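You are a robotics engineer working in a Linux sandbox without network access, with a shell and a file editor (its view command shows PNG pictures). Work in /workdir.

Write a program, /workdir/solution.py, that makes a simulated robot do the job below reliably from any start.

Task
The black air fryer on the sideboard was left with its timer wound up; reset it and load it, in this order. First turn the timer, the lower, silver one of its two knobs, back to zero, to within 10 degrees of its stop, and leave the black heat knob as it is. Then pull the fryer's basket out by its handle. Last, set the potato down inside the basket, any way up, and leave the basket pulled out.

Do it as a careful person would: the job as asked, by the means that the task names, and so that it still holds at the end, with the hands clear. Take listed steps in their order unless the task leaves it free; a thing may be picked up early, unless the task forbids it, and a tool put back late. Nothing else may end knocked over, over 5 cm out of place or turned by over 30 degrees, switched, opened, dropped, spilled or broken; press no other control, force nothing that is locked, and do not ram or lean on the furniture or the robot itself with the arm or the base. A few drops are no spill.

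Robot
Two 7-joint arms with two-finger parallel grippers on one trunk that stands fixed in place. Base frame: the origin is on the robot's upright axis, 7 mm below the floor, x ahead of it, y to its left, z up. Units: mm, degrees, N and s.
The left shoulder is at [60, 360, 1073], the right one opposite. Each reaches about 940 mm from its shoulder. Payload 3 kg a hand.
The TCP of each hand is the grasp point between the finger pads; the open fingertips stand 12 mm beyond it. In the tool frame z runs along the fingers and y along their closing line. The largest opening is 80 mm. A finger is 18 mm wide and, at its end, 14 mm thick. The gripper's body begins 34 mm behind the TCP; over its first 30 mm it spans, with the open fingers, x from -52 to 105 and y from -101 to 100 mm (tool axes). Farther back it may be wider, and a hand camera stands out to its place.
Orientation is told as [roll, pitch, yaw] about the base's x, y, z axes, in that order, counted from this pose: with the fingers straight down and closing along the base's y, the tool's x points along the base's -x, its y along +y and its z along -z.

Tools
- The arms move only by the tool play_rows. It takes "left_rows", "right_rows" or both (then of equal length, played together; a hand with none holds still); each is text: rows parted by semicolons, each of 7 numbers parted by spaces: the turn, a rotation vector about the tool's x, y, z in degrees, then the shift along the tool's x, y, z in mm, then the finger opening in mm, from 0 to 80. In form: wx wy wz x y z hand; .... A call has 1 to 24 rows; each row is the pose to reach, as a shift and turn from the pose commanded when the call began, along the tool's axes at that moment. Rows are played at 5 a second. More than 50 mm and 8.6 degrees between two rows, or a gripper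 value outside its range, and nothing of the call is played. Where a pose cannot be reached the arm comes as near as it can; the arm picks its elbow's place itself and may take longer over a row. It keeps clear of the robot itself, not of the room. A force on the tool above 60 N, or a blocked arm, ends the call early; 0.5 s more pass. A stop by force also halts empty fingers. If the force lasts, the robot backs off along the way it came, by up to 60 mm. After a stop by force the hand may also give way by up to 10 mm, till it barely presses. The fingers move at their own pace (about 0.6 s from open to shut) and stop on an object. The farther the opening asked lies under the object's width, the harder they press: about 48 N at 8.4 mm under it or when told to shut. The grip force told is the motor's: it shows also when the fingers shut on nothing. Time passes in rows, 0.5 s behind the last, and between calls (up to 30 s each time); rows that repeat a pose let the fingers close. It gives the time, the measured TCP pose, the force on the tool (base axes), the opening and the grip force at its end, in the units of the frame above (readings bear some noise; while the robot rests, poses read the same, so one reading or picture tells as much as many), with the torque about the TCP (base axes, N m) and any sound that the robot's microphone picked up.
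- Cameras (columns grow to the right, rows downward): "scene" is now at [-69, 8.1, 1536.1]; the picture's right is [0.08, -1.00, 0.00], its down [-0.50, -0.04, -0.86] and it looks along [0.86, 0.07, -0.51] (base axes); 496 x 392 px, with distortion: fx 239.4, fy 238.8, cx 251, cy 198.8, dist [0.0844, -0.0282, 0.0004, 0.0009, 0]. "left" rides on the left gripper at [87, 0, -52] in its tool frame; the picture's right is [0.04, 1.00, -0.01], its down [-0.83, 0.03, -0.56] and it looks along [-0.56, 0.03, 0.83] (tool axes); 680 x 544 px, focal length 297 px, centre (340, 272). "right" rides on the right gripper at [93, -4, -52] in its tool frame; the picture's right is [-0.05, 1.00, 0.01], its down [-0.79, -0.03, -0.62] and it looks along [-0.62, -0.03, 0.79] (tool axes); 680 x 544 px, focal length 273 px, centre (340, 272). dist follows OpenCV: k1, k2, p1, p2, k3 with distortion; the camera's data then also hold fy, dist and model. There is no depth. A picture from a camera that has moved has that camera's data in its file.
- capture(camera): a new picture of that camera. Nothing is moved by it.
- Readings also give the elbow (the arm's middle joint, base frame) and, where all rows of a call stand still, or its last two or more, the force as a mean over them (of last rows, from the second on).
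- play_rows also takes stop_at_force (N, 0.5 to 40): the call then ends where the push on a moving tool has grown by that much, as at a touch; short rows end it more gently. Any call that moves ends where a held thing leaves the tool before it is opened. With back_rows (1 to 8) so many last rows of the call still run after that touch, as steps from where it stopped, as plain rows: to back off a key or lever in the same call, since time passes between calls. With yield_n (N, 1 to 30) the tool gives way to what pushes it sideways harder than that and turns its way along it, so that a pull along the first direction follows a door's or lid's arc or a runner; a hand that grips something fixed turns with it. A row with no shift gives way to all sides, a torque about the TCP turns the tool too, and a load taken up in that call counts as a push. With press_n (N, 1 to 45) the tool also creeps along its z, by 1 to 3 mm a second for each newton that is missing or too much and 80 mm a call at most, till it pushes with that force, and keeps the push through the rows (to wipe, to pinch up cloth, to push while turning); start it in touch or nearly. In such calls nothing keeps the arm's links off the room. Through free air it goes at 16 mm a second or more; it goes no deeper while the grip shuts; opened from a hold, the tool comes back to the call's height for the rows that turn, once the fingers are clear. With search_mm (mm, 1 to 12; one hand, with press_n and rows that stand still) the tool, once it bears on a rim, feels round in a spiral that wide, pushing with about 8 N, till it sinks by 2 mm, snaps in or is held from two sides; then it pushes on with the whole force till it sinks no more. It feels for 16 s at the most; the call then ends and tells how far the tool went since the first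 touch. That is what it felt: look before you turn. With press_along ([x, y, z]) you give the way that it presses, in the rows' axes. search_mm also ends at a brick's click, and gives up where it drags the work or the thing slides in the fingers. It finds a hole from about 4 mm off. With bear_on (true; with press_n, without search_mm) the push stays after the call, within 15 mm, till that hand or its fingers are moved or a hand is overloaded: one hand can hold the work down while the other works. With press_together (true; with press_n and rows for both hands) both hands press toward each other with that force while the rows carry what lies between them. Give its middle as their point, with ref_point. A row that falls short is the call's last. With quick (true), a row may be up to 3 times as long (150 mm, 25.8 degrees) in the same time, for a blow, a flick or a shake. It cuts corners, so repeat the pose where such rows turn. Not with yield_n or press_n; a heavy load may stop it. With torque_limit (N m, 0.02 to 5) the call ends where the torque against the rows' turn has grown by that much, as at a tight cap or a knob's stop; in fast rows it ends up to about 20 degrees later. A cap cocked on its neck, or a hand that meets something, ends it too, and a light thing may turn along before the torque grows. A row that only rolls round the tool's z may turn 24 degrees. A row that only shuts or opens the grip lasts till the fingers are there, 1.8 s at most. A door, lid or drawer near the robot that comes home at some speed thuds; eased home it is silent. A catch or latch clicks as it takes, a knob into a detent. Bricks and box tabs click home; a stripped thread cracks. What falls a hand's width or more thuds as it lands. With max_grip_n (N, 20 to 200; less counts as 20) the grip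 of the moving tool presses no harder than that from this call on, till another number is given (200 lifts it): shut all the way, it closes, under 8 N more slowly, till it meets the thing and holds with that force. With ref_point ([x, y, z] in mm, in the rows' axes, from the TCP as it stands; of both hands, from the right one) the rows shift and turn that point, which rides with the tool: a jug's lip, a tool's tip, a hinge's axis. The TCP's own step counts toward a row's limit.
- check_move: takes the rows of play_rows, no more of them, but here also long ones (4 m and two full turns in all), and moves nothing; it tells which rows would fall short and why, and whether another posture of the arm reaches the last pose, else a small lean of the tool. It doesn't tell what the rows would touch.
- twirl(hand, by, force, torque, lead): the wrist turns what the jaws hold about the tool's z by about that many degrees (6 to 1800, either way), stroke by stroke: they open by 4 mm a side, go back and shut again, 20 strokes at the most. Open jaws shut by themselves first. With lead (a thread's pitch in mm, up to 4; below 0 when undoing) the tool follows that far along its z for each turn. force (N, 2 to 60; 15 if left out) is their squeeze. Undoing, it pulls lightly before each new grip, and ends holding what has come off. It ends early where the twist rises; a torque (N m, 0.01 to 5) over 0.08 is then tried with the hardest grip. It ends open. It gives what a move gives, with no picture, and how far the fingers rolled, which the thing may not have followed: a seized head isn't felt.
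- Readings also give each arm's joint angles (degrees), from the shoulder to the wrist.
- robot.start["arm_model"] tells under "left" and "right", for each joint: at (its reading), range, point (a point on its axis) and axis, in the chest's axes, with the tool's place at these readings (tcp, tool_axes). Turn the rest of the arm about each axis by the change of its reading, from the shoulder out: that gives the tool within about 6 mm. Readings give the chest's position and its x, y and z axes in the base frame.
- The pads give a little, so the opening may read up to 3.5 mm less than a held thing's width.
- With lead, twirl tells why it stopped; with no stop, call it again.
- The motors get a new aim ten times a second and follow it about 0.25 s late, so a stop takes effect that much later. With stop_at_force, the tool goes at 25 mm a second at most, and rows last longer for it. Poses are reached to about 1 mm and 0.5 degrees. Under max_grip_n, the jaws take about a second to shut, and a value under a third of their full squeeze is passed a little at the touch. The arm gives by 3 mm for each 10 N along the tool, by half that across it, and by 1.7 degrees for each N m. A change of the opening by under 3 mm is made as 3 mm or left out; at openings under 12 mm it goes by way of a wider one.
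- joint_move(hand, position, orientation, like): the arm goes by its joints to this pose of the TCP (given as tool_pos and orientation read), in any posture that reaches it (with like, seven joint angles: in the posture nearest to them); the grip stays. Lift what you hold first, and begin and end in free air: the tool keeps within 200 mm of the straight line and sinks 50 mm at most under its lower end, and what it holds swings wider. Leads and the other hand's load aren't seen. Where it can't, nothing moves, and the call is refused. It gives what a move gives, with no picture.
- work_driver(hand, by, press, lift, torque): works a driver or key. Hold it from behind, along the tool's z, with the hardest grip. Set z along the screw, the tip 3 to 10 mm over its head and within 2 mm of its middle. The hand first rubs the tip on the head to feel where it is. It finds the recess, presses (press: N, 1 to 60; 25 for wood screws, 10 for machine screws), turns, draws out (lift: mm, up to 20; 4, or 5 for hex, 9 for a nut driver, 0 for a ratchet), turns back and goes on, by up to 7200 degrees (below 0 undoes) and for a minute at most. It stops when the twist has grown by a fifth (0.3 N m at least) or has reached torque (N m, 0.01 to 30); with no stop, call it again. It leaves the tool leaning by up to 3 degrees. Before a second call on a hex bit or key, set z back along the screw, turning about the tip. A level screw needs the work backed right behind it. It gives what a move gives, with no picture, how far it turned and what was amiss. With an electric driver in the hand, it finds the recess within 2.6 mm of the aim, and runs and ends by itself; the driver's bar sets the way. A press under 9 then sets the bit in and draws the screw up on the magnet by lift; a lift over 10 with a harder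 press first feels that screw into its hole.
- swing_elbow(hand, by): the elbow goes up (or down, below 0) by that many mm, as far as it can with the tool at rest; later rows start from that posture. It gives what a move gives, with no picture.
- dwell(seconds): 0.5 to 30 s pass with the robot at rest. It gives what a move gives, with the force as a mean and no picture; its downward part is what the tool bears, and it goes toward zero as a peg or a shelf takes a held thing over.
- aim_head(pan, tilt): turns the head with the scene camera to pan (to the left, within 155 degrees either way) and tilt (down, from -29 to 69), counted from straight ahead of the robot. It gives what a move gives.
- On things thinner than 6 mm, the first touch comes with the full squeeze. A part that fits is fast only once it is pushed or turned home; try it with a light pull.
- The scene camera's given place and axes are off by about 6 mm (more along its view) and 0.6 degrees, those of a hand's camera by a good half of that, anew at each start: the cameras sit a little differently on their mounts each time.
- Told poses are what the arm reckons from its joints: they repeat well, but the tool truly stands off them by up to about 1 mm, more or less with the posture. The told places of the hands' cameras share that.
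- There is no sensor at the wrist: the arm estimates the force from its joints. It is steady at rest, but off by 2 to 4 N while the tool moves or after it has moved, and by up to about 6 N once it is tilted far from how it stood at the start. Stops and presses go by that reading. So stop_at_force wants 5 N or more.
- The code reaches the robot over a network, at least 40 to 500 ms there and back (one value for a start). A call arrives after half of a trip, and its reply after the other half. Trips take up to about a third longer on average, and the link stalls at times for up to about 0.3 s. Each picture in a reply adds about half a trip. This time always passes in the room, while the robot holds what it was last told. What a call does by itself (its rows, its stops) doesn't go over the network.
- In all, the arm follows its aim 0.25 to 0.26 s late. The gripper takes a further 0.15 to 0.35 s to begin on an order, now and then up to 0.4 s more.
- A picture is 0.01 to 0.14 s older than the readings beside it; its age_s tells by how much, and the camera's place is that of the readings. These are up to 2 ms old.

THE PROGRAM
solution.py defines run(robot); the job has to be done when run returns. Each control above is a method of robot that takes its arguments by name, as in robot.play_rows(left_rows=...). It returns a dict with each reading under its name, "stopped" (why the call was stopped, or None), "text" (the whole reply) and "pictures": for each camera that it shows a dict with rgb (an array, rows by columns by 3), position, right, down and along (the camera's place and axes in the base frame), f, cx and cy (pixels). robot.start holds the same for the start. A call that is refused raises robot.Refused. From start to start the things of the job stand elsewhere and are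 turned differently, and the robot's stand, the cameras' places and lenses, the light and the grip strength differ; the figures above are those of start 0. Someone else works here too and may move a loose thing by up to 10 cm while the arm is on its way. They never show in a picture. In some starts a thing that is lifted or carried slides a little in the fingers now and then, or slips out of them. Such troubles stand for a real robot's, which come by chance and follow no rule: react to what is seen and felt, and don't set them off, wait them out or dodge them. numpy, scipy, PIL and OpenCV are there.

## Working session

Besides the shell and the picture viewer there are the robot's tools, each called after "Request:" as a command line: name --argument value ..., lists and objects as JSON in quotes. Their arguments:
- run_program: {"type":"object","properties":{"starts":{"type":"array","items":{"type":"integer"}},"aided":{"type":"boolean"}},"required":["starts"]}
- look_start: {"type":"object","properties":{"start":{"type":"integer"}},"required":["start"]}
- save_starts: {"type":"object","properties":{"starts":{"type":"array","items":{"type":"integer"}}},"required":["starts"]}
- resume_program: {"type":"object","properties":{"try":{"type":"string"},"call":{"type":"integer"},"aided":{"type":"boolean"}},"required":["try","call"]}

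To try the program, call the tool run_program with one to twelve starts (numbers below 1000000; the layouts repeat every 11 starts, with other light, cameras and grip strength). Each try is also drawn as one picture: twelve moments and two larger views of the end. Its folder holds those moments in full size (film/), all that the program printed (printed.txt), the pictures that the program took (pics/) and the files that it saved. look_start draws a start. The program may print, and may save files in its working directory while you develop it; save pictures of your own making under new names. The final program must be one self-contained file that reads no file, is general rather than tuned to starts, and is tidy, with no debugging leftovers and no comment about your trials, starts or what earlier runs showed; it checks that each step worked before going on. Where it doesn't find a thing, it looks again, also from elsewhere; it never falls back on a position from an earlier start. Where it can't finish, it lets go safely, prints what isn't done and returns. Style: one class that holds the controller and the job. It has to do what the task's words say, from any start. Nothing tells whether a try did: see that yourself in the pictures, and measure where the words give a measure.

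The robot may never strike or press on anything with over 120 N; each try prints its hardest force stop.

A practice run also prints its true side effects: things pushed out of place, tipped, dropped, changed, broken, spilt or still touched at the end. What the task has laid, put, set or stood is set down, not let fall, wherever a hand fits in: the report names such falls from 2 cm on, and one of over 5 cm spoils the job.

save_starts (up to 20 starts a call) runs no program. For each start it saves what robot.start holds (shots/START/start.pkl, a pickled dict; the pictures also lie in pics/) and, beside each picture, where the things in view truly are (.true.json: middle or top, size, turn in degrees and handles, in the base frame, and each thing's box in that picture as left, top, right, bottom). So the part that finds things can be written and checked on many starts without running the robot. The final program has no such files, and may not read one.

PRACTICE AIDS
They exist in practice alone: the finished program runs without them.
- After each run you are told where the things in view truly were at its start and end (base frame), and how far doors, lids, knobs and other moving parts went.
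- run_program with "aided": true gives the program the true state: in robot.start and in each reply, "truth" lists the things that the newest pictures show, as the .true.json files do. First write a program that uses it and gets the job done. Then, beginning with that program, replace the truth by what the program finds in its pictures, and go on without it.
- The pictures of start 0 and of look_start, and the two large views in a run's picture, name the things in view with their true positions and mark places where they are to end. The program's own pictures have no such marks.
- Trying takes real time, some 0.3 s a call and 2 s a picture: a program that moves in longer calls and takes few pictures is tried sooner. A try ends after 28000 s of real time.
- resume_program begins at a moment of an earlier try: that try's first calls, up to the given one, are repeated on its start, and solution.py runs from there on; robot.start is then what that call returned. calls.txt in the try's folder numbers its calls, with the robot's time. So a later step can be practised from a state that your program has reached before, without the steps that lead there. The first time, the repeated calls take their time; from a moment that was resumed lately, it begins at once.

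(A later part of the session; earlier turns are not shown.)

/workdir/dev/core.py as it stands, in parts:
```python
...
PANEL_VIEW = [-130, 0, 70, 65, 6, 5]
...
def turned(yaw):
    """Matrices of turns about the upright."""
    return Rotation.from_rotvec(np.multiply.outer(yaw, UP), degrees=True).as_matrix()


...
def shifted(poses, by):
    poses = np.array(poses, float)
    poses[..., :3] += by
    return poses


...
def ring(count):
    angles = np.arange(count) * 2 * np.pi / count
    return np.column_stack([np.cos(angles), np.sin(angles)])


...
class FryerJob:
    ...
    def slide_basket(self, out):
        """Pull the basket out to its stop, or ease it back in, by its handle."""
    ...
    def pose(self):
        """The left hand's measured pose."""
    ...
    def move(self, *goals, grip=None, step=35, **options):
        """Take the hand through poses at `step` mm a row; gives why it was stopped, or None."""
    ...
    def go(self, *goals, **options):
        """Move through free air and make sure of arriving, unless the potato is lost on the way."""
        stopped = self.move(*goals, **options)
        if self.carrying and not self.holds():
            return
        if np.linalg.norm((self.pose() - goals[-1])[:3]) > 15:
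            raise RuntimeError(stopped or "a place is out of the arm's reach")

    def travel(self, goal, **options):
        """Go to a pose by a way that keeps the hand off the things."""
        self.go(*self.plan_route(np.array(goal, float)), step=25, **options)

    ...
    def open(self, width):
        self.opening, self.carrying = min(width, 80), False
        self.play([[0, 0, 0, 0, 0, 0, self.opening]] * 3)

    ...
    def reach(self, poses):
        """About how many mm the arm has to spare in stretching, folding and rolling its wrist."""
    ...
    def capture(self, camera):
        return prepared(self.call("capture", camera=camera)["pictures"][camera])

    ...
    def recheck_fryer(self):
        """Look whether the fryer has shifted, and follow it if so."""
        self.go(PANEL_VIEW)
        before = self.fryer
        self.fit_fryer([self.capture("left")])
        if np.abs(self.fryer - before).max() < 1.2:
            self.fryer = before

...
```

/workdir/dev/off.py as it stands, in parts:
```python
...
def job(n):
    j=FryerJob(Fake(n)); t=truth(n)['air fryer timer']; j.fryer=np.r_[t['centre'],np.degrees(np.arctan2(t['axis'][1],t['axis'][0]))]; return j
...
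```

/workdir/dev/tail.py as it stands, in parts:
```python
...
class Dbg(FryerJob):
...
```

```bash
cd /workdir; cat dev/core.py | head -520
```

```text
"""Turn the air fryer's timer to zero, pull its basket out and set the potato down in it.

The left hand does the work. Places are told in the fryer's frame: its origin is the middle of
the timer knob, x runs into the fryer, y to the left and z up (mm). A hand pose has six numbers:
the TCP's place, the fingers' lean from straight down toward +x and toward +y, and the spin about
the upright that comes before the lean, 0 being camera toward +x (degrees).
"""
import cv2
import numpy as np
from scipy import ndimage
from scipy.optimize import least_squares
from scipy.spatial.transform import Rotation

UP = np.array([0.0, 0.0, 1.0])

# The robot, in the base frame.
SHOULDER = np.array([60.0, 360.0, 1073.0])
RIGHT_HAND_REST = np.array([270.0, -360.0, 1350.0])
LEVEL_POSTURE = [30, 25, 10, 110, -125, 60, -30]
MOUNT_DOUBT = np.array([2.5, 2.5, 3.5, 0.3, 0.3, 0.3])

# The fryer's build, in its own frame.
TIMER_FACE = -8.6
TIMER_WIDTH = 34.0
HANDLE = np.array([-35.0, 0.0, -118.0])
HANDLE_WIDTH = 30.0
TRAVEL = 200.0
TUB_RIM = -73.0
TUB_FLOOR = -181.0
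WORKTOP = -215.0

POTATO_MIDDLE = 21.0  # over what it lies on

# Hand poses from which the camera sees the fryer's panel, and the worktop beside the fryer.
FRONT_VIEW = [-220, 30, 20, 89, 12, 8]
PANEL_VIEW = [-130, 0, 70, 65, 6, 5]
ROLLED_VIEWS = [[-130, -50, 10, 85, 31, 95], [-130, 20, 10, 85, -7, -80]]
WORKTOP_VIEWS = [[-160, 240, 55, 20, 0, 0], [-160, 0, 55, 25, 0, 0], [-200, 300, 120, 30, 20, 35]]


def turned(yaw):
    """Matrices of turns about the upright."""
    return Rotation.from_rotvec(np.multiply.outer(yaw, UP), degrees=True).as_matrix()


def tool_axes(poses):
    """The tool's axes, as columns, at these hand poses."""
    flat = np.reshape(poses, (-1, 6))
    lean = Rotation.from_rotvec(flat[:, [4, 3, 5]] * [1, -1, 0], degrees=True).as_matrix()
    return (lean @ turned(flat[:, 5]) * [1, -1, -1]).reshape(np.shape(poses)[:-1] + (3, 3))


def shifted(poses, by):
    poses = np.array(poses, float)
    poses[..., :3] += by
    return poses


def backed(poses, by):
    """The poses drawn back along the fingers."""
    return shifted(poses, -tool_axes(poses)[..., 2] * by)


def level(place, roll=0.0):
    """The pose with the fingers toward the fryer and the camera on top, rolled clockwise."""
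    return np.array([*place, 90.0, 0.0, -roll])


def search(score, mean, cover, rounds=8, count=100):
    """Cross-entropy search for the vector with the best score; gives both."""
    chance = np.random.default_rng(0)
    mean = np.array(mean, float)
    best = mean
    for _ in range(rounds):
        tries = np.vstack([best, chance.multivariate_normal(mean, cover, count)])
        scores = score(tries)
        elite = tries[np.argsort(-scores)[:count // 8]]
        cover = 0.6 * (elite - mean).T @ (elite - mean) / len(elite) + 0.25 * cover
        best, mean = elite[0], elite.mean(0)
    return best, scores.max()


def box_edges(low, high, step=15):
    """Points along the edges of a box."""
    lines = [np.linspace(a, b, int(np.ceil((b - a) / step)) + 1) for a, b in zip(low, high)]
    points = np.stack(np.meshgrid(*lines), -1).reshape(-1, 3)
    return points[((points == low) | (points == high)).sum(1) >= 2]


def ring(count):
    angles = np.arange(count) * 2 * np.pi / count
    return np.column_stack([np.cos(angles), np.sin(angles)])


def remounted(picture, mount):
    """The picture with its camera shifted and turned in the camera's own axes."""
    axes = np.column_stack([picture["right"], picture["down"], picture["along"]])
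    right, down, along = (axes @ Rotation.from_rotvec(mount[3:], degrees=True).as_matrix()).T
    return dict(picture, position=picture["position"] + axes @ mount[:3], right=right, down=down, along=along)


def project(picture, points):
    """Pixels of points in the base frame."""
    rays = points - picture["position"]
    depth = np.maximum(rays @ picture["along"], 1.0)
    x, y = rays @ picture["right"] / depth, rays @ picture["down"] / depth
    if "dist" in picture:
        k1, k2, p1, p2, k3 = picture["dist"]
        square = np.minimum(x * x + y * y, 2.5)
        gain = 1 + square * (k1 + square * (k2 + square * k3)) + 2 * (p1 * y + p2 * x)
        x, y = x * gain + p2 * square, y * gain + p1 * square
    return np.stack([x * picture["f"] + picture["cx"], y * picture.get("fy", picture["f"]) + picture["cy"]], -1)


def sample(image, pixels):
    """The image's values at a table of pixels; NaN outside it."""
    pixels = np.clip(pixels, -9, 9999).astype(np.float32)
    return cv2.remap(image, pixels, None, cv2.INTER_LINEAR, borderValue=(np.nan,) * 4)


def prepared(picture):
    """The picture with smoothed layers: grey, its logarithm, and the log ratios R/G and G/B."""
    rgb = cv2.GaussianBlur(picture["rgb"].astype(np.float32), (0, 0), 0.7)
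    grey = rgb.mean(2)
    return dict(picture, grey=grey, shade=np.log(grey + 25), tint=-np.diff(np.log(rgb + 12), axis=2))


class FryerJob:
    """The controller and the job. A step that cannot be done raises RuntimeError."""

    def __init__(self, robot):
        self.robot = robot
        self.state = dict(robot.start)
        self.fryer = np.zeros(4)  # the timer's place and the fryer's yaw, base frame
        self.mount = np.zeros(6)  # how the left camera sits off its told place
        self.white = np.zeros(2)  # the tint of the silver knob in the left camera
        self.opening = 80.0
        self.carrying = False
        self.basket_out = False
        self.timer_zeroed = False
        self.loaded = False
        self.neighbours = []  # blocks that stand out beside the fryer
        self.free_spot = None  # the middle of the free stretch of worktop
        place, axes = self.tool()
        camera = robot.start["pictures"]["left"]
        self.camera_place = (camera["position"] - place) @ axes
        self.camera_axes = np.array([camera["right"], camera["down"], camera["along"]]) @ axes

    # ---------------------------------------------------------------- the job

    def run(self):
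        try:
            self.rest_right_hand()
            self.find_fryer()
            self.zero_timer()
            self.survey_worktop()
            self.load()
        except (RuntimeError, self.robot.Refused) as trouble:
            print(f"Cannot go on: {trouble}")
        try:
            self.withdraw()
        except (RuntimeError, self.robot.Refused) as trouble:
            print(f"The hand may not be clear: {trouble}")
        steps = {"turning the timer to zero": self.timer_zeroed,
                 "pulling the basket out": self.basket_out,
                 "setting the potato in the basket": self.loaded}
        missing = [step for step, done in steps.items() if not done]
        print("Not done: " + ", ".join(missing) if missing else "Done: " + ", ".join(steps))

    def rest_right_hand(self):
        """Draw the idle hand in toward the trunk, then aside."""
        place = self.tool("right")[0]
        inward = np.r_[place[:2] * RIGHT_HAND_REST[0] / place[0], RIGHT_HAND_REST[2]]
        for goal in (inward, RIGHT_HAND_REST):
            place, axes = self.tool("right")
            shifts = np.linspace(0, (goal - place) @ axes, int(np.linalg.norm(goal - place) / 35) + 2)[1:]
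            if self.play([[0, 0, 0, *shift, 80] for shift in shifts], "right"):
                raise RuntimeError("the right hand met something")

    def find_fryer(self):
        """Find the fryer from afar, then measure its place and the camera's seat from close by."""
        pictures = [prepared(picture) for picture in self.robot.start["pictures"].values()]
        guess = self.spot_fryer(pictures)
        for pan in (0, 40, -40, 80, None):
            self.aim_camera(guess[:3])
            close = self.capture("left")
            pictures = [close, self.capture("scene")]
            guess = self.spot_fryer(pictures, guess)
            if self.likeness(close, guess[None])[0] > 0.8:
                break
            if pan is None:
                raise RuntimeError("the air fryer is not to be seen")
            self.go([350, 420 + pan, 1330, 0, 0, 180])
            self.call("aim_head", pan=pan, tilt=32)
            guess = self.spot_fryer([self.capture("scene"), self.capture("left")])
        self.fryer = guess
        self.face_fryer()
        views = [self.capture("left")]
        self.fit_fryer(views)
        for pose in (ROLLED_VIEWS[0], PANEL_VIEW, ROLLED_VIEWS[1]):
            self.go(pose)
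            views.append(self.capture("left"))
        self.fit_fryer(views, with_mount=True)

    def zero_timer(self):
        """Turn the timer back in strokes short enough to keep the hand off the handle."""
        self.go(level([-60, 0, 0], 30))
        angle = self.read_timer()
        squeeze, torque = 25, 0.35
        for _ in range(10):
            if angle < 4:
                break
            stroke = min(angle + 1, 66)
            self.go(level([-30, 0, 0], stroke / 2), grip=50)
            if self.move(level([-6, 0, 0], stroke / 2), step=5, stop_at_force=8):
                self.go(level([-100, 0, 0]))
                self.recheck_fryer()
                continue
            if abs(self.shut(squeeze) - TIMER_WIDTH) < 6:
                rolls = np.linspace(0, -stroke, int(stroke / 3) + 2)[1:]
                self.play([[0, 0, roll, 0, 0, 0, 0] for roll in rolls], torque_limit=torque)
            self.open(50)
            self.go(backed(self.pose(), 35), step=15)
            before, angle = angle, self.read_timer()
            if before - angle < stroke / 2:
                squeeze, torque = min(squeeze + 15, 70), min(torque + 0.25, 1.1)
        self.go(level([-120, 0, 20]), grip=80)
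        self.timer_zeroed = angle < 8
        if not self.timer_zeroed:
            raise RuntimeError(f"the timer still stands at {angle:.0f} degrees")

    def load(self):
        """Look at the potato and do the next thing that is due, until it is seen in the basket.

        A potato that is in the basket's way, or that could not be taken well with the basket
        out, is first set aside on the free stretch of the worktop.
        """
        for _ in range(16):
            outline = self.find_potato()
            middle = outline.mean(0)
            if self.basket_out and np.abs(middle - [150 - TRAVEL, 0]).max() < 90:
                self.loaded = True
                return
            in_the_way = np.abs(outline[:, 1]).min() < 125
            aside = np.linalg.norm(middle - self.free_spot) < 30
            grasp, sure = self.plan_grasp(outline, basket_out=True)
            ready = grasp is not None and (sure or aside)
            if ready and not self.basket_out and not in_the_way:
                self.slide_basket(out=True)
                continue
            if not self.basket_out:
                grasp, _ = self.plan_grasp(outline, basket_out=False)
                if grasp is None:
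                    raise RuntimeError("the hand has no room to take the potato")
            if grasp is None:
                self.slide_basket(out=False)
            elif self.pick(grasp, outline):
                if ready and self.basket_out:
                    self.set_in_basket(grasp)
                else:
                    self.set_aside(grasp, outline)
        raise RuntimeError("the potato did not get into the basket")

    def slide_basket(self, out):
        """Pull the basket out to its stop, or ease it back in, by its handle."""
        handle = HANDLE - [TRAVEL * self.basket_out, 0, 0]
        self.travel([-220, 120, 70, 20, 0, 0])
        self.face_fryer()
        self.recheck_fryer()
        self.go(level([handle[0] - 65, 0, 45]), level(handle - [65, 0, 0]), level(handle - [35, 0, 0]), grip=60)
        self.move(level(handle), step=5, stop_at_force=8)
        if abs(self.shut(60) - HANDLE_WIDTH) > 6:
            raise RuntimeError("the fingers did not find the basket's handle")
        start, way = self.pose(), np.array([-1.0 if out else 1.0, 0, 0])
        self.move(shifted(start, way * (TRAVEL - 26)), step=8, stop_at_force=40, yield_n=8)
        self.move(shifted(self.pose(), way * 32), step=2, stop_at_force=7)
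        end = self.tool()[0]
        held = self.state["left_gripper_width"] > HANDLE_WIDTH - 6
        self.open(60)
        clear = backed(self.pose(), 45)
        self.go(clear, shifted(clear, 160 * UP), grip=80)
        self.basket_out = True
        self.recheck_fryer()
        pulled = HANDLE[0] - self.to_fryer(end)[0]
        self.basket_out = pulled > TRAVEL - 30
        if not held or self.basket_out != out:
            raise RuntimeError(f"the basket stuck {pulled:.0f} mm out")

    def pick(self, grasp, outline):
        """Take the potato, if it still lies where it was seen, and lift it a little."""
        self.travel(backed(grasp, 65), grip=80)
        seen = self.spot_potato(self.look())
        if seen is None or np.linalg.norm(seen.mean(0) - outline.mean(0)) > 12:
            return False
        self.move(grasp, step=5, stop_at_force=6)
        if self.pose()[2] < grasp[2] + 6 and self.shut(40) > 30:
            self.carrying = True
            self.move(shifted(backed(grasp, 15), 10 * UP), step=8)
            if self.holds():
                return True
        self.open(80)
        self.go(backed(grasp, 65), step=15)
        return False

    def set_aside(self, grasp, outline):
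        """Set the held potato down on the free stretch, as it lay but pointing at the wall."""
        length = np.linalg.svd(outline - outline.mean(0), full_matrices=False)[2][0]
        turns = np.arange(-180.0, 181.0, 10.0)
        flat = turned(turns)[:, :2, :2]
        places = np.tile([*self.free_spot, grasp[2]], (len(turns), 1))
        poses = np.column_stack([places, flat @ grasp[3:5], grasp[5] + turns])
        ease = np.minimum(self.ease(shifted(poses, 25 * UP)), 14)
        goal = poses[np.argmax(3 * ease + 10 * np.abs(flat @ length)[:, 0] - np.abs(turns) / 40)]
        self.travel(shifted(goal, 25 * UP))
        if self.holds():
            self.move(shifted(goal, -4 * UP), step=3, stop_at_force=5)
        self.release()
        self.go(backed(self.pose(), 65), step=15)

    def set_in_basket(self, grasp):
        """Lower the held potato onto the basket's floor, let go and come out the same way."""
        for _ in range(2):
            path = self.plan_entry()
            self.travel(path[0])
            if not self.holds():
                return
            self.call("dwell", seconds=0.5)
            self.move(*path[1:], step=5, stop_at_force=6)
            height = self.pose()[2]
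            if not self.holds() or height - TUB_FLOOR < grasp[2] - WORKTOP + 25:
                self.release()
            self.go(*[pose for pose in path[:0:-1] if pose[2] > height + 3], path[0], step=10)
            if not self.carrying:
                return
            self.recheck_fryer()
        raise RuntimeError("the hand does not get down into the basket")

    def withdraw(self):
        """Set down what is held, let go and take the hand away from the things."""
        if self.holds():
            over_worktop = np.array([*self.free_spot, WORKTOP + 60, 20, 0, 0])
            self.travel(over_worktop)
            self.move(shifted(over_worktop, -42 * UP), step=3, stop_at_force=5)
        if self.opening < 80:
            self.release()
            self.move(backed(self.pose(), 50), step=5, stop_at_force=10)
        if self.fryer.any():
            self.travel([-230, 200, 150, 10, 0, 0], grip=80)

    # ---------------------------------------------------------------- moving

    def call(self, control, **arguments):
        reply = getattr(self.robot, control)(**arguments)
        self.state.update(reply)
        return reply

    def play(self, rows, hand="left", **options):
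        """Play rows; gives why they were stopped, or None."""
        text = ";".join(" ".join(f"{value:.2f}" for value in row) for row in rows)
        return self.call("play_rows", **{hand + "_rows": text}, **options)["stopped"]

    def to_base(self, points):
        return np.asarray(points) @ turned(self.fryer[3]).T + self.fryer[:3]

    def to_fryer(self, points):
        return (points - self.fryer[:3]) @ turned(self.fryer[3])

    def tool(self, hand="left"):
        """The measured place and axes of a tool, base frame."""
        turn = Rotation.from_euler("xyz", self.state[hand + "_orientation"], degrees=True)
        return np.array(self.state[hand + "_tool_pos"]), turn.as_matrix() * [-1, 1, -1]

    def pose(self):
        """The left hand's measured pose."""
        place, axes = self.tool()
        axes = turned(-self.fryer[3]) @ axes
        side = max(np.hypot(*axes[:2, 2]), 1e-9)
        lean = axes[:2, 2] / side * np.degrees(np.arctan2(side, -axes[2, 2]))
        x, y, _ = axes[:, 0] @ tool_axes([0, 0, 0, *lean, 0])
        return np.array([*self.to_fryer(place), *lean, (100 - np.degrees(np.arctan2(y, x))) % 360 - 100])

    def move(self, *goals, grip=None, step=35, **options):
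        """Take the hand through poses at `step` mm a row; gives why it was stopped, or None."""
        if grip is not None:
            self.opening = grip
        path = [self.pose()]
        for goal in goals:
            way = goal - path[-1]
            turn = np.hypot(*way[3:5]) + abs(way[5])
            count = max(np.linalg.norm(way[:3]) / step, turn / min(8, step / 2))
            path.extend(np.linspace(path[-1], goal, int(count) + 2)[1:])
        path = np.array(path + path[-1:])
        axes = tool_axes(path)
        for first in range(0, len(path) - 1, 24):
            rows = slice(first + 1, first + 25)
            turns = Rotation.from_matrix(axes[first].T @ axes[rows]).as_rotvec(degrees=True)
            shifts = (path[rows, :3] - path[first, :3]) @ axes[first]
            stopped = self.play(np.column_stack([turns, shifts, np.full(len(turns), self.opening)]), **options)
            if stopped:
                return stopped
        return None

    def go(self, *goals, **options):
        """Move through free air and make sure of arriving, unless the potato is lost on the way."""
        stopped = self.move(*goals, **options)
        if self.carrying and not self.holds():
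            return
        if np.linalg.norm((self.pose() - goals[-1])[:3]) > 15:
            raise RuntimeError(stopped or "a place is out of the arm's reach")

    def travel(self, goal, **options):
        """Go to a pose by a way that keeps the hand off the things."""
        self.go(*self.plan_route(np.array(goal, float)), step=25, **options)

    def face_fryer(self):
        """Bring the hand level before the fryer, in the posture that suits knob and handle."""
        axes = turned(self.fryer[3]) @ tool_axes(FRONT_VIEW)
        orientation = Rotation.from_matrix(axes * [-1, 1, -1]).as_euler("xyz", degrees=True)
        reply = self.call("joint_move", hand="left", position=self.to_base(FRONT_VIEW[:3]).tolist(),
                          orientation=orientation.tolist(), like=LEVEL_POSTURE)
        if reply["stopped"]:
            raise RuntimeError(reply["stopped"])

    def aim_camera(self, target):
        """Turn the hand where it is, so that its camera looks toward a place."""
        place = self.pose()[:3]
        way = target - place
        bearing = np.clip(np.arctan2(way[1], way[0]), -0.9, 0.9)
        lean = np.clip(np.degrees(np.arctan2(np.hypot(*way[:2]) + 100, -way[2])) - 34, 0, 35)
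        self.move([*place, lean * np.cos(bearing), lean * np.sin(bearing), 180 + np.degrees(bearing)])

    def shut(self, force):
        """Shut the fingers; gives the width of what they hold."""
        self.opening = 0
        self.play([[0] * 7] * 5, max_grip_n=force)
        return self.state["left_gripper_width"]

    def open(self, width):
        self.opening, self.carrying = min(width, 80), False
        self.play([[0, 0, 0, 0, 0, 0, self.opening]] * 3)

    def release(self):
        self.open(self.state["left_gripper_width"] + 18)

    def holds(self):
        """Whether the potato is still between the fingers."""
        if self.carrying and self.state["stopped"]:
            self.call("dwell", seconds=1.0)
        self.carrying = self.carrying and self.state["left_gripper_width"] > 20
        return self.carrying

    # ---------------------------------------------------------------- planning

    def hand_points(self):
        """Points on the hand, its camera, the wrist and what is carried, tool frame."""
        camera = box_edges([-14, -13, -26], [14, 13, -1]) + self.mount[:3] / 2
        parts = [box_edges([-18, -92, -70], [18, 91, -34], 9), box_edges([-11, -101, -70], [11, 100, -35], 9),
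                 box_edges([-21, -90, -96], [21, 87, -70], 11), box_edges([-12, -100, -98], [12, 95, -70], 11),
                 box_edges([-6, -104, -124], [6, -40, -90], 15), box_edges([-52, -15, -82], [-30, 15, -45], 11),
                 box_edges([40, -32, -150], [88, 32, -118], 25) @ turned(45.0).T,
                 camera @ self.camera_axes + self.camera_place]
        parts += [np.c_[48 * ring(16), np.full(16, z)] for z in range(-110, -300, -45)]
        for side in ([1, 1, 1], [1, -1, 1]):
            parts += [box_edges([-9, 40, -6], [9, 54, 12], 20) * side, box_edges([-10, 50, -34], [10, 66, -24], 20) * side]
        if self.carrying:
            parts += [np.c_[ring(8) * [42, 30], np.zeros(8)], np.c_[ring(8) * [28, 18], np.full(8, 28)]]
        return np.vstack(parts)

    def blocks(self, basket_out):
        """What the hand must keep off: (low corner, high corner, corner radius, hollow)."""
        out = TRAVEL * basket_out
        return [([48 - out, -90, -185], [252 - out, 90, TUB_RIM], 27, True),  # tub
                ([22 - out, -110, -185], [42 - out, 110, -42], 0, False),  # basket's front
                ([-45 - out, -15, -164], [22 - out, 15, -62], 0, False),  # handle
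                ([21, -126, -36], [300, 126, 130], 75, False),  # body
                ([12, -50, -30], [30, 50, 100], 0, False),  # panel
                ([-9, -17, -17], [15, 17, 78], 0, False),  # knobs
                ([15, 115, WORKTOP], [400, 1000, 130], 0, False),  # the row that the fryer stands in
                ([15, -400, WORKTOP], [400, -115, 130], 0, False)] + self.neighbours

    def gaps(self, poses, basket_out):
        """How far each point of the hand is from the things; the worktop counts as 10 mm lower."""
        points = (tool_axes(poses) @ self.hand_points().T + poses[..., :3, None]).astype(np.float32)
        x, y, z = np.moveaxis(points, -2, 0)
        gaps = z - WORKTOP + 10
        for low, high, radius, hollow in self.blocks(basket_out):
            dx = np.maximum(low[0] - x, x - high[0]) + radius
            dy = np.maximum(low[1] - y, y - high[1]) + radius
            dz = np.maximum(low[2] - z, z - high[2])
            side = np.where((dx > 0) & (dy > 0), np.sqrt(dx * dx + dy * dy), np.maximum(dx, dy)) - radius
            if hollow:
                side = np.abs(side - 5) - 5
            corner = (side > 0) & (dz > 0)
            gaps = np.minimum(gaps, np.where(corner, np.sqrt(side * side + dz * dz), np.maximum(side, dz)))
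        return gaps

    def room(self, poses, basket_out):
        return self.gaps(poses, basket_out).min(-1)

    def reach(self, poses):
        """About how many mm the arm has to spare in stretching, folding and rolling its wrist."""
        axes = tool_axes(poses)
        wrist = poses[..., :3] - 207 * axes[..., 2]
        x, y, z = np.moveaxis(np.einsum("...i,...ij->...j", self.to_fryer(SHOULDER) - wrist, axes), -1, 0)
        span = np.hypot(np.hypot(x, y) - 88, z)
        roll = poses[..., 5] - 360 + (-np.degrees(np.arctan2(y, x)) - poses[..., 5]) % 360
        spare = [712 - span, span - 260, 2 * (roll + 206), 2 * (100 - roll), 2 * (165 - np.abs(poses[..., 5] - 80))]
        return np.min(spare, axis=0)

    def ease(self, poses, basket_out=None):
        """The hand's room at these poses, less what the arm lacks in reach."""
        basket_out = self.basket_out if basket_out is None else basket_out
        return self.room(poses, basket_out) + np.minimum(self.reach(poses), 0)

    def plan_route(self, goal):
        """Poses that lead to the goal: straight if there is room, else by two places between
        which the hand turns. A load is kept low and over the worktop."""
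        start = self.pose()
        wanted = min(20, self.room(np.array([start, goal]), self.basket_out).min() - 1)
        if self.room(np.linspace(start, goal, 40), self.basket_out).min() >= wanted:
```

```bash
cd /workdir; cat dev/core.py | tail -n +521; cat dev/o4.py; cat dev/off.py
```

```text
            return [goal]

        def corners(vias):
            poses = np.tile([start, start, goal, goal], (len(vias), 1, 1))
            poses[:, 1:3, :3] = vias.reshape(-1, 2, 3)
            return poses

        def along(poses, counts):
            return np.concatenate([np.linspace(poses[:, leg], poses[:, leg + 1], count, axis=1)
                                   for leg, count in enumerate(counts)], axis=1)

        def score(vias):
            poses = corners(vias)
            path = along(poses, (8, 14, 8))
            lack = np.maximum(wanted - self.room(path, self.basket_out), 0) - np.minimum(self.reach(path) + 10, 0)
            cost = np.linalg.norm(np.diff(poses[..., :3], axis=1), axis=2).sum(1) / 50
            if self.carrying:
                cost += np.maximum(self.free_spot[0] - poses[:, 1:3, 0], 0).sum(1) / 20 + poses[:, 1, 2] / 100
            return -lack.max(1) - lack.mean(1) - cost

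        hub = [*self.free_spot, max(start[2], goal[2])] if self.free_spot is not None else FRONT_VIEW[:3]
        high = [[min(pose[0], -120), pose[1], max(pose[2], 0)] for pose in (start, goal)]
        for seed in (np.r_[hub[:2], start[2], hub[:2], goal[2]], np.r_[hub, hub], np.ravel(high)):
            poses = corners(search(score, seed, np.eye(6) * 35 ** 2, rounds=7, count=48)[0][None])
            if self.room(along(poses, (30, 50, 30)), self.basket_out).min() >= min(wanted - 2, 8):
                return poses[0, 1:]
        raise RuntimeError("there is no free way for the hand")

    def plan_grasp(self, outline, basket_out):
        """The best grasp that the hand has room for, or None, and whether it is a sure one."""
        middle = outline.mean(0)
        tangents = np.roll(outline, -4, 0) - np.roll(outline, 4, 0)
        pitch, tilt = (grid.ravel() for grid in np.meshgrid(np.arange(-40.0, 51, 10), [-14.0, -7, 0, 7, 14]))
        poses, costs = [], []
        for spin in np.arange(-60.0, 241, 5):
            flat = turned(spin)[:2, :2]
            across, closing = ((outline - middle) @ flat).T
            pad = np.flatnonzero(np.abs(across) < 9)
            ends = pad[[closing[pad].argmin(), closing[pad].argmax()]]
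            width = np.ptp(closing[ends])
            if width > 75:
                continue
            sides = [tangents[pad[closing[pad] * side > 0]].sum(0) @ flat for side in (1, -1)]
            slant = sum(np.degrees(np.arctan2(abs(y), abs(x))) ** 2 for x, y in sides)
            place = [*(middle + flat[:, 1] * closing[ends].mean()), WORKTOP + POTATO_MIDDLE]
            leans = np.column_stack([pitch, tilt]) @ flat.T
            grasps = np.column_stack([np.tile(place, (len(leans), 1)), leans, np.full(len(leans), spin)])
            poses.append(shifted(grasps, np.outer(np.maximum(0.9 * np.abs(tilt) - 4, 0), UP)))
            costs.append(slant / 80 + width + ((pitch - 8) / 12) ** 2 + (tilt / 4) ** 2 + abs(spin) / 100)
        if not poses:
            return None, False
        poses, costs = np.vstack(poses), np.concatenate(costs)
        ease = np.min([self.ease(backed(poses, back), basket_out) for back in (0, 30, 65)], axis=0)
        costs = costs - costs.min() + np.maximum(14 - ease, 0) + 1000 * (ease < 6)
        best = costs.argmin()
        return (poses[best] if ease[best] >= 6 else None), costs[best] < 7

    def plan_entry(self):
        """Poses from over the basket down to its floor. The hand fits only along the tub's
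        diagonal, and its camera has to pass the knobs."""
        deepest = TUB_FLOOR + POTATO_MIDDLE - 2

        def depth_score(poses):
            ease = self.ease(poses)
            return np.minimum(ease, 3.5) + 0.3 * ease - 0.2 * np.abs(poses[:, 2] - deepest)

        seeds = ([-35, -9, -153, 18, -9, -49], [-15, -10, -142, 35, -12, -50])
        cover = np.diag([6.0, 4, 4, 5, 5, 3]) ** 2
        path = [max((search(depth_score, seed, cover, 20, 160) for seed in seeds), key=lambda found: found[1])[0]]
        while path[-1][2] < TUB_RIM + 50:
            last = path[-1]

            def step_score(poses):
                ease = self.ease(np.stack([poses, (poses + last) / 2, backed(poses, 10)]))
                change = np.linalg.norm(poses - backed(last, 12), axis=1)
                return np.minimum(ease, 16).T @ [1, 1, 0.5] - change ** 2 / 15

            path.append(search(step_score, backed(last, 12), np.diag([3.0, 3, 0, 2, 2, 2]) ** 2, 6, 64)[0])
        path = np.array(path[::-1])
        if self.ease(path).min() < 0:
            raise RuntimeError("the hand has no room in the basket")
        return path

    # ---------------------------------------------------------------- seeing

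    def capture(self, camera):
        return prepared(self.call("capture", camera=camera)["pictures"][camera])

    def look(self):
        """A picture from the left hand, with the camera's seat put right."""
        return remounted(self.capture("left"), self.mount)

    @staticmethod
    def likeness(picture, fryers):
        """How well (-1 to 1) the picture shows the grey panel with its two knobs at these places."""
        y, z = (grid.ravel() for grid in np.meshgrid(np.arange(-70.0, 71, 7), np.arange(-35.0, 92, 7)))
        face = np.column_stack([np.full(len(y), 17.0), y, z])
        axes = turned(fryers[:, 3])
        eye = np.einsum("ni,nij->nj", picture["position"] - fryers[:, :3], axes)[:, None]
        on_knobs = face[:, 1:] + (eye[..., 1:] - face[:, 1:]) * 20 / np.maximum(17 - eye[..., :1], 1)
        model = 0.42 * np.clip(0.5 + np.minimum(37 + 0.217 * z - np.abs(y), z + 34) / 5, 0, 1)
        for height, shade in ((0, 1.0), (60, 0.2)):
            share = np.clip(0.5 + (17.5 - np.linalg.norm(on_knobs - [0, height], axis=-1)) / 5, 0, 1)
            model = model + share * (shade - model)
        seen = sample(picture["shade"], project(picture, face @ axes.transpose(0, 2, 1) + fryers[:, None, :3]))
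        shared = (seen * model).mean(1) - seen.mean(1) * model.mean(1)
        return np.nan_to_num(shared / np.sqrt((seen.var(1) + 0.002) * model.var(1))) * (eye[:, 0, 0] < -50)

    @staticmethod
    def knob_guesses(picture):
        """Places and yaws that the fryer would have if a bright round spot were its timer."""
        spots = []
        for radius in (2.5, 4, 6.5, 10, 16, 25):
            blob = cv2.GaussianBlur(picture["shade"], (0, 0), radius / 2) - cv2.GaussianBlur(picture["shade"], (0, 0), radius)
            dy, dx = np.gradient(blob)
            (dyy, dxy), dxx = np.gradient(dy), np.gradient(dx, axis=1)
            roundness = -((dxx + dyy) / 2 + np.hypot((dxx - dyy) / 2, dxy)) * radius ** 2
            peaks = np.argwhere(blob == ndimage.maximum_filter(blob, int(2 * radius)))
            spots += [(roundness[row, column], column, row, radius) for row, column in peaks]
        spots = np.array(sorted(spots)[-80:])
        lens = np.array([[picture["f"], 0, picture["cx"]], [0, picture.get("fy", picture["f"]), picture["cy"]], [0, 0, 1]])
        flat = cv2.undistortPoints(spots[:, None, 1:3].copy(), lens, np.array(picture.get("dist", np.zeros(5))))[:, 0]
        rays = picture["along"] + flat @ np.array([picture["right"], picture["down"]])
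        depths = TIMER_WIDTH / 2 * picture["f"] / spots[:, 3:] * np.geomspace(0.65, 1.5, 9)
        places = (picture["position"] + rays[:, None] * depths[..., None]).reshape(-1, 3)
        bearings = np.degrees(np.arctan2(places[:, 1], places[:, 0]))
        return np.vstack([np.column_stack([places, bearings + off]) for off in (-30, -15, 0, 15, 30)])

    def spot_fryer(self, pictures, hint=None):
        """The fryer's place and yaw that suit the pictures best."""
        def score(fryers, views=pictures):
            near = (np.hypot(fryers[:, 0], fryers[:, 1]) < 1200) & (fryers[:, 2] > 700)
            return near * sum(np.maximum(self.likeness(view, fryers), 0) ** 5 for view in views)

        found = [] if hint is None else [search(score, hint, np.diag([15.0, 15, 15, 6]) ** 2)]
        for picture in pictures:
            guesses = self.knob_guesses(picture)
            scores = score(guesses, [picture])
            for _ in range(2):
                guess = guesses[scores.argmax()]
                sight = np.append(guess[:3] - picture["position"], 0)
                found.append(search(score, guess, np.diag([5.0, 5, 5, 8]) ** 2 + np.outer(sight, sight) / 400))
                beside = np.cross(guesses[:, :3] - guess[:3], sight[:3] / np.linalg.norm(sight))
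                scores[np.linalg.norm(beside, axis=1) < 30] = -1
        return max(found, key=lambda pair: pair[1])[0]

    @staticmethod
    def panel_edges():
        """Edge points of knobs and panel: place, outward way, thickness, and 1 if brighter outside."""
        edges = [[-6.7, 16.4 * y, 16.4 * z, 0, y, z, 5.8, -1] for y, z in ring(24)]
        edges += [[-1.8, 18.5 * y, 59.5 + 18.5 * z, 0, y, z, 4.0, 1] for y, z in ring(24)]
        edges += [[15.6 + 0.067 * z, side * (37.0 + 0.217 * z), z, 0, side * 0.98, -0.2, 1.3, -1]
                  for z in np.linspace(-20, 80, 16) for side in (1, -1)]
        edges += [[13.5, y, -34.1, 0, 0, -1, 1.3, -1] for y in np.linspace(-18, 18, 6)]
        edges += [[22.7, y, 99.6, 0, 0, 1, 1.3, -1] for y in np.linspace(-38, 38, 10)]
        return np.array(edges)

    def fit_fryer(self, views, with_mount=False):
        """Fit the fryer's place, and if asked the camera's seat, to the panel's edges in left-hand views."""
        places, outward, thickness, sign = np.split(self.panel_edges(), [3, 6, 7], axis=1)
        lengthwise = np.cross([1, 0, 0], outward)

        def drawn(view, values):
            view, axes = remounted(view, values[4:] if with_mount else self.mount), turned(values[3])
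            sight = (view["position"] - values[:3]) @ axes - places
            rim = places + thickness * [1, 0, 0] * ((sight * outward).sum(1, keepdims=True) > 0)
            pixels = project(view, rim @ axes.T + values[:3])
            normals = (project(view, (rim + lengthwise) @ axes.T + values[:3]) - pixels)[:, ::-1] * [1, -1]
            return pixels, normals / np.linalg.norm(normals, axis=1, keepdims=True)

        def measured(view, values, span):
            pixels, normals = drawn(view, values)
            steps = np.arange(-span, span + 0.1, 0.25)
            grey = sample(view["grey"], pixels[:, None] + normals[:, None] * steps[:, None])
            slope = ndimage.gaussian_filter1d(grey, 3, axis=1, order=1, mode="nearest")
            slope = np.nan_to_num(slope * sign / (grey.mean(1, keepdims=True) + 25))
            offsets = steps[slope.argmax(1), None]
            return pixels + normals * offsets, normals * (slope.max(1, keepdims=True) > 0.006)

        def misses(values):
            return np.concatenate([((drawn(view, values)[0] - pixels) * normals).sum(1)
                                   for view, (pixels, normals) in zip(views, found)])

        def residuals(values):
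            return np.r_[misses(values) * weights, values[4:] / MOUNT_DOUBT[:len(values) - 4]]

        first = remounted(views[0], self.mount)
        if self.likeness(first, self.fryer[None])[0] < 0.75:
            self.fryer = self.spot_fryer([first], self.fryer)
        values = np.r_[self.fryer, self.mount] if with_mount else self.fryer
        for span in (20, 12, 6, 3, 3) if with_mount else (12, 6, 3, 3):
            found = [measured(view, values, span) for view in views]
            weights = 1 / np.hypot(1, 3 * misses(values) / span)
            values = least_squares(residuals, values, loss="soft_l1").x
        errors = np.abs(misses(values))
        if np.mean((errors > 0) & (errors < 1.2)) < 0.6:
            raise RuntimeError("the fryer's panel is not seen where it should be")
        self.fryer = values[:4]
        if with_mount:
            self.mount = values[4:]

    def recheck_fryer(self):
        """Look whether the fryer has shifted, and follow it if so."""
        self.go(PANEL_VIEW)
        before = self.fryer
        self.fit_fryer([self.capture("left")])
        if np.abs(self.fryer - before).max() < 1.2:
            self.fryer = before

    def read_timer(self):
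        """The angle of the timer's red mark, clockwise from its zero at the top."""
        picture = self.look()
        angles = np.radians(np.arange(-45.0, 315.0))
        ways = np.column_stack([0 * angles, -np.sin(angles), np.cos(angles)])
        face = ways[:, None] * np.linspace(7, 13, 7)[:, None] + [TIMER_FACE, 0, 0]
        tint = np.nan_to_num(sample(picture["tint"], project(picture, self.to_base(face))))
        self.white = np.median(tint, axis=(0, 1))
        red = ndimage.gaussian_filter1d(tint[..., 0].mean(1) - self.white[0], 5, mode="wrap")
        if red.max() < 0.08:
            raise RuntimeError("the timer's mark is not to be seen")
        return np.degrees(angles[red.argmax()])

    def from_above(self, picture, layer, xs, ys):
        """A layer of the picture as it maps onto the level of the potato's middle."""
        points = np.stack(np.meshgrid(xs, ys, [WORKTOP + POTATO_MIDDLE], indexing="ij"), -1)[:, :, 0]
        return sample(picture[layer], project(picture, self.to_base(points)))

    def survey_worktop(self):
        """Follow the far edge of the light cloth along the worktop, up to where something covers it."""
        self.go(WORKTOP_VIEWS[0])
        xs, ys = np.arange(0.0, -220, -2), np.arange(120.0, 560, 2)
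        shade = self.from_above(self.look(), "shade", xs, ys)
        light = ndimage.grey_closing(np.nan_to_num(shade), 7) > np.nanpercentile(shade, [10, 80]) @ [0.65, 0.35]
        light = ndimage.binary_opening(light, np.ones((10, 1)))
        edge = np.where(light.any(0), xs[light.argmax(0)], xs[-1])
        slope = np.median((edge[40:] - edge[:-40]) / 80)
        line = slope * ys + np.median(edge - slope * ys)
        covered = ndimage.binary_opening(edge < line - 25, np.ones(12))
        covered &= np.cumsum(~covered[::-1])[::-1] < 10
        end = float(ys[covered.argmax()] if covered.any() else ys[-1])
        front = float(np.median(edge[covered][:20]) if covered.any() else xs[-1])
        self.neighbours = [([front - 3, end - 2, WORKTOP], [400, 1000, 130], 0, False),
                           ([front - 45, end + 50, WORKTOP], [400, 1000, 300], 0, False),
                           ([-400, -600, WORKTOP], [400, -220, 900], 0, False)]
        middle = (110 + end) / 2
        self.free_spot = np.array([np.interp(middle, ys, line) - 60, middle])

    def spot_potato(self, picture):
        """The outline of the best tan patch of a potato's size in the picture, or None."""
        xs, ys = np.arange(-260.0, 120), np.arange(-220.0, 720)
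        tint = self.from_above(picture, "tint", xs, ys) - self.white
        red, yellow = tint[..., 0], tint[..., 1]
        tan = cv2.GaussianBlur(np.minimum(yellow + red / 2, 4 * red + 0.1), (0, 0), 1.0)
        seen = np.isfinite(tan)
        tan = np.nan_to_num(tan)
        cores = ndimage.minimum_filter(tan, 17)
        disc = cv2.getStructuringElement(cv2.MORPH_ELLIPSE, (13, 13))
        for _ in range(6):
            seed = np.unravel_index(cores.argmax(), cores.shape)
            if cores[seed] < 0.2:
                break
            for share in (0.65, 0.82):
                patches = cv2.morphologyEx((tan > share * cores[seed]).astype(np.uint8), cv2.MORPH_OPEN, disc)
                labels = cv2.connectedComponents(patches)[1]
                patch = (labels == labels[seed]).astype(np.uint8)
                border = cv2.dilate(patch, disc) > patch
                contour = cv2.findContours(patch, cv2.RETR_EXTERNAL, cv2.CHAIN_APPROX_NONE)[0][0]
                solid = patch.sum() > 0.85 * cv2.contourArea(cv2.convexHull(contour))
                stands_out = np.median(tan[border & seen]) < cores[seed] - 0.08 if (border & seen).any() else False
                if 1200 < patch.sum() < 8000 and max(cv2.minAreaRect(contour)[1]) < 140 and solid and stands_out:
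                    outline = contour[:, 0, ::-1] + [xs[0], ys[0]]
                    return ndimage.gaussian_filter1d(outline, 2, axis=0, mode="wrap")
            cores[patch > 0] = 0
        return None

    def plan_view(self, target):
        """A pose with the camera as nearly straight over a place as room and reach allow."""
        usual = np.array([target[0] - 65, target[1], 10, 20, 0, 0])

        def score(poses):
            camera = poses[:, :3] + tool_axes(poses) @ self.camera_place
            off = np.linalg.norm(camera[:, :2] - target, axis=1)
            return np.minimum(self.ease(poses), 22) - off / 8 - (((poses - usual)[:, 2:] / [30, 8, 8, 20]) ** 2).sum(1)

        return search(score, usual, np.diag([15.0, 15, 20, 4, 4, 10]) ** 2, 8, 64)[0]

    def find_potato(self):
        """The potato's outline as seen from straight above."""
        if self.opening < 80:
            self.open(80)
        for view in [None] + 2 * WORKTOP_VIEWS:
            if view is not None:
                self.travel(view)
            outline = self.spot_potato(self.look())
            for _ in range(4):
                if outline is None:
                    break
                target = outline.mean(0)
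                self.travel(self.plan_view(target))
                outline = self.spot_potato(self.look())
                if outline is not None and np.linalg.norm(outline.mean(0) - target) < 25:
                    return outline
        raise RuntimeError("the potato is not to be seen on the worktop")


def run(robot):
    FryerJob(robot).run()
from off import *; import core
src=open('/workdir/dev/o3.py').read(); exec(src[src.index('from scipy'):src.index('for n in')])
names='tub front handle body panel knobs rowL rowR'.split()
def why(j,p,lim=5.5):
    B=j.blocks(True); H=j.hand_points(); out=[]
    for n,b in zip(names,B):
        j.blocks=lambda o,b=b:[b]; g=j.gaps(p,True); del j.blocks
        while g.min()<lim:
            i=g.argmin(); out.append(f'{n} {g[i]:.1f} h{H[i].round().astype(int)} w{(tool_axes(p)@H[i]+p[:3]).round().astype(int)}'); g[np.linalg.norm(H-H[i],axis=1)<40]=99
    return out
if __name__=='__main__':
  for n,end in ((13,[-35,-9,-154,18,-9,-49]),(11,[-35,-9,-154,18,-9,-49])):
    j=job(n); j.basket_out=j.carrying=True
    p=opt(j,np.linspace([-80,0,-20,20,-8,-42],end,21)); q=np.vstack([np.linspace(a,b,3)[1:] for a,b in zip(p,p[1:])])
    for x in q: print(x,*why(j,x),sep=' | ')
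import sys,glob,pickle,time; sys.path[:0]=['/workdir','/workdir/dev']
from core import *; from tr import *; from mont import mont,gam
np.set_printoptions(precision=1,suppress=True,linewidth=170)
class Fake:
    Refused=KeyError
    def __init__(s,n): s.start=start(n)
def job(n):
    j=FryerJob(Fake(n)); t=truth(n)['air fryer timer']; j.fryer=np.r_[t['centre'],np.degrees(np.arctan2(t['axis'][1],t['axis'][0]))]; return j
def pk(run): return [pickle.load(open(f,'rb')) for f in sorted(glob.glob(f'/workdir/runs/{run}/c*.pkl'))]
```

```bash
cd /workdir; cat > dev/e7.py <<'E'

def probe(s):
    s.slide_basket(out=True)
    out=[]
    def touch(p,v,n=24):
        st=s.move(shifted(p,n*np.array(v)),step=1.05,stop_at_force=5); q=s.pose()
        out.append((np.array(p,float),np.array(v),q,st,np.array(s.state['left_contact_force'])@turned(s.fryer[3]))); s.move(p,step=6)
        pickle.dump((out,s.fryer,s.mount),open('probe.pkl','wb'))
    p=[-112,66,0,0,0,0]; s.go([-130,66,0,0,0,0],p,grip=60); touch(p,[1,0,0],40); s.go([-130,66,0,0,0,0],[-130,-20,0,22,-14,-42])
    path=[[-66,-20,-20,22,-14,-42],[-58,-24,-75,22,-15,-41],[-45,-20,-102,22,-18,-46],[-36,-16,-120,22,-15,-48],[-31,-13,-136,22,-13,-49],[-29,-12,-152,22,-13,-49],[-45,-10,-152,10,-11,-48],[-29,-12,-152,22,-13,-49],[-15,-11,-154,36,-15,-53]]
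    for k,p in enumerate(path):
        st=s.move(p,step=3,stop_at_force=5); print(k,s.pose(),(st or '')[:20]); s.capture('left')
        if st: break
        if k in(0,7): continue
        for v in ring(8): touch(p,[*v,0])
    else: touch(p,[0,0,-1.]); k=6
    for p in path[:k][::-1]: s.move(p,step=4,stop_at_force=8)
    s.travel(PANEL_VIEW); s.recheck_fryer()
Dbg.load=probe
E
cat dev/core.py dev/tail.py dev/e7.py > solution.py
cd dev; python3 -c "
from off import *
for n in (5,8,10,1,2):
  j=job(n); print(n,j.reach(np.array([[-130,66,0,0,0,0],[-72,66,0,0,0,0],[-130,-20,0,22,-14,-42],[-66,-20,-20,22,-14,-42],[-58,-24,-75,22,-15,-41],[-45,-20,-102,22,-18,-46],[-36,-16,-120,22,-15,-48],[-31,-13,-136,22,-13,-49],[-29,-12,-152,22,-13,-49],[-45,-10,-152,10,-11,-48],[-29,-12,-152,22,-13,-49],[-15,-11,-154,36,-15,-53]],float)))
"
```

```text
5 [-5.7 -1.4 66.1 72.  70.8 78.  69.8 64.8 63.7 45.3 63.7 64. ]
8 [-2.2  1.7 70.1 58.3 59.9 57.1 48.4 43.5 42.5 23.6 42.5 58.9]
10 [-12.3  -8.2  59.8  40.4  41.1  39.2  30.3  25.3  24.2   6.3  24.2  39.7]
1 [-10.5  -3.2  54.   63.9  62.5  78.   74.   72.   72.   74.   72.   64. ]
2 [  0.8 -13.5  73.6  42.2  42.5  38.7  29.7  24.6  23.3   4.7  23.3  39. ]
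```

```bash
cd /workdir; sed -i 's/p=\[-112,66,0,0,0,0\]; s.go(\[-130,66,0,0,0,0\],p,grip=60); touch(p,\[1,0,0\],40); s.go(\[-130,66,0,0,0,0\]/p=[-102,70,-10,8,-4,0]; s.go([-120,70,0,8,-4,0],p,grip=60); touch(p,[1,0,0],44); s.go([-120,70,0,8,-4,0]/' dev/e7.py; cat dev/core.py dev/tail.py dev/e7.py > solution.py; grep -n "touch(p,\[1" dev/e7.py
```

```text
9:    p=[-102,70,-10,8,-4,0]; s.go([-120,70,0,8,-4,0],p,grip=60); touch(p,[1,0,0],44); s.go([-120,70,0,8,-4,0],[-130,-20,0,22,-14,-42])
```

Request:
run_program --starts '[16]' --aided true

```text
start 16: the program ran to its end; ended at 323 s after 156 calls; force stops 0; side effects: none; picture: runs/011_start16/film.png
truly, at the start (base frame, mm): air fryer timer middle [814.0, -2.0, 1072.0], turned to 118.9 degrees (shut 0.0, open 270.0); air fryer basket middle [885.0, 2.0, 946.0], slid to 0.0 (shut 0.0, open 200.0); potato middle [724.0, 134.0, 877.0], turned 106.0 degrees; microwave power dial middle [647.0, 543.0, 1115.0], turned to 180.0 degrees (shut 0.0, open 180.0); air fryer heat dial middle [817.0, -1.0, 1132.0], turned to 150.0 degrees (shut 0.0, open 180.0); soda bottle cap middle [900.0, 399.0, 1175.0], turned -88.0 degrees; microwave timer middle [647.0, 543.0, 1007.0], turned to 0.0 degrees (shut 0.0, open 240.0)
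truly, at the end (base frame, mm): air fryer timer middle [812.0, -10.0, 1072.0], turned to 0.1 degrees (shut 0.0, open 270.0); air fryer basket middle [685.0, -15.0, 946.0], slid to 199.6 (shut 0.0, open 200.0); potato middle [724.0, 134.0, 877.0], turned 106.0 degrees; air fryer top [764.0, -12.0, 891.0], turned -88.0 degrees; strawberry magnet middle [541.0, -432.0, 1433.0], turned -83.0 degrees; toucan magnet middle [540.0, -418.0, 1502.0], turned -83.0 degrees; air fryer heat dial middle [816.0, -10.0, 1132.0], turned to 150.0 degrees (shut 0.0, open 180.0); sunflower magnet middle [549.0, -494.0, 1450.0], turned -83.0 degrees; filter basket middle [899.0, 217.0, 1072.0], turned -83.0 degrees; microwave power dial middle [647.0, 543.0, 1115.0], turned to 180.0 degrees (shut 0.0, open 180.0); freezer door middle [595.0, -585.0, 1417.0], turned to 0.0 degrees (shut 0.0, open 100.0); microwave timer middle [647.0, 543.0, 1007.0], turned to 0.0 degrees (shut 0.0, open 240.0); coffee carafe middle [891.0, 216.0, 947.0], turned -83.0 degrees; lace runner middle [689.0, 358.0, 835.0], its own corners [[542.0, 1054.0, 857.0], [684.0, -155.0, 614.0], [814.0, -140.0, 614.0], [671.0, 1069.0, 857.0]], 92% lying open; coffee maker switch middle [845.0, 160.0, 871.0], slid to -0.0 (shut 0.0, open 4.0)
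truly, parts that move: air fryer timer turns from 0 (shut) to 270 (open) degrees: 118.9 at the start, 0 to 118.9 on the way, 0.1 at the end; air fryer basket slides from 0 (shut) to 200 (open) mm: 0 at the start, 0 to 200 on the way, 199.6 at the end; microwave power dial turns from 0 (shut) to 180 (open) degrees: 180 at the start, 180 to 180 on the way, 180 at the end; air fryer heat dial turns from 0 (shut) to 180 (open) degrees: 150 at the start, 150 to 150 on the way, 150 at the end; microwave timer turns from 0 (shut) to 240 (open) degrees: 0 at the start, 0 to 0 on the way, 0 at the end; freezer door turns from 0 (shut) to 100 (open) degrees: 0 at the start, 0 to 0 on the way, 0 at the end; coffee maker switch slides from 0 (shut) to 4 (open) mm: -0 at the start, -0 to -0 on the way, -0 at the end; cutlery drawer slides from 0 (shut) to 340 (open) mm: 0 at the start, 0 to 0 on the way, 0 at the end
0 [-66.9 -19.7 -20.6  22.  -14.3 -42.1] 
1 [-57.8 -24.2 -75.1  22.2 -14.8 -41.2] 
2 [ -44.8  -19.6 -101.7   21.8  -17.9  -45.9] 
3 [ -36.1  -16.3 -119.6   21.6  -15.2  -48.3] 
4 [ -31.3  -13.4 -135.5   21.9  -12.8  -48.9] 
5 [ -28.3  -14.3 -144.2   22.5  -13.2  -49.2] 
6 [ -33.8  -11.3 -153.3   17.9  -12.3  -48.9] stopped in row 5 (le
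Not done: setting the potato in the basket
```

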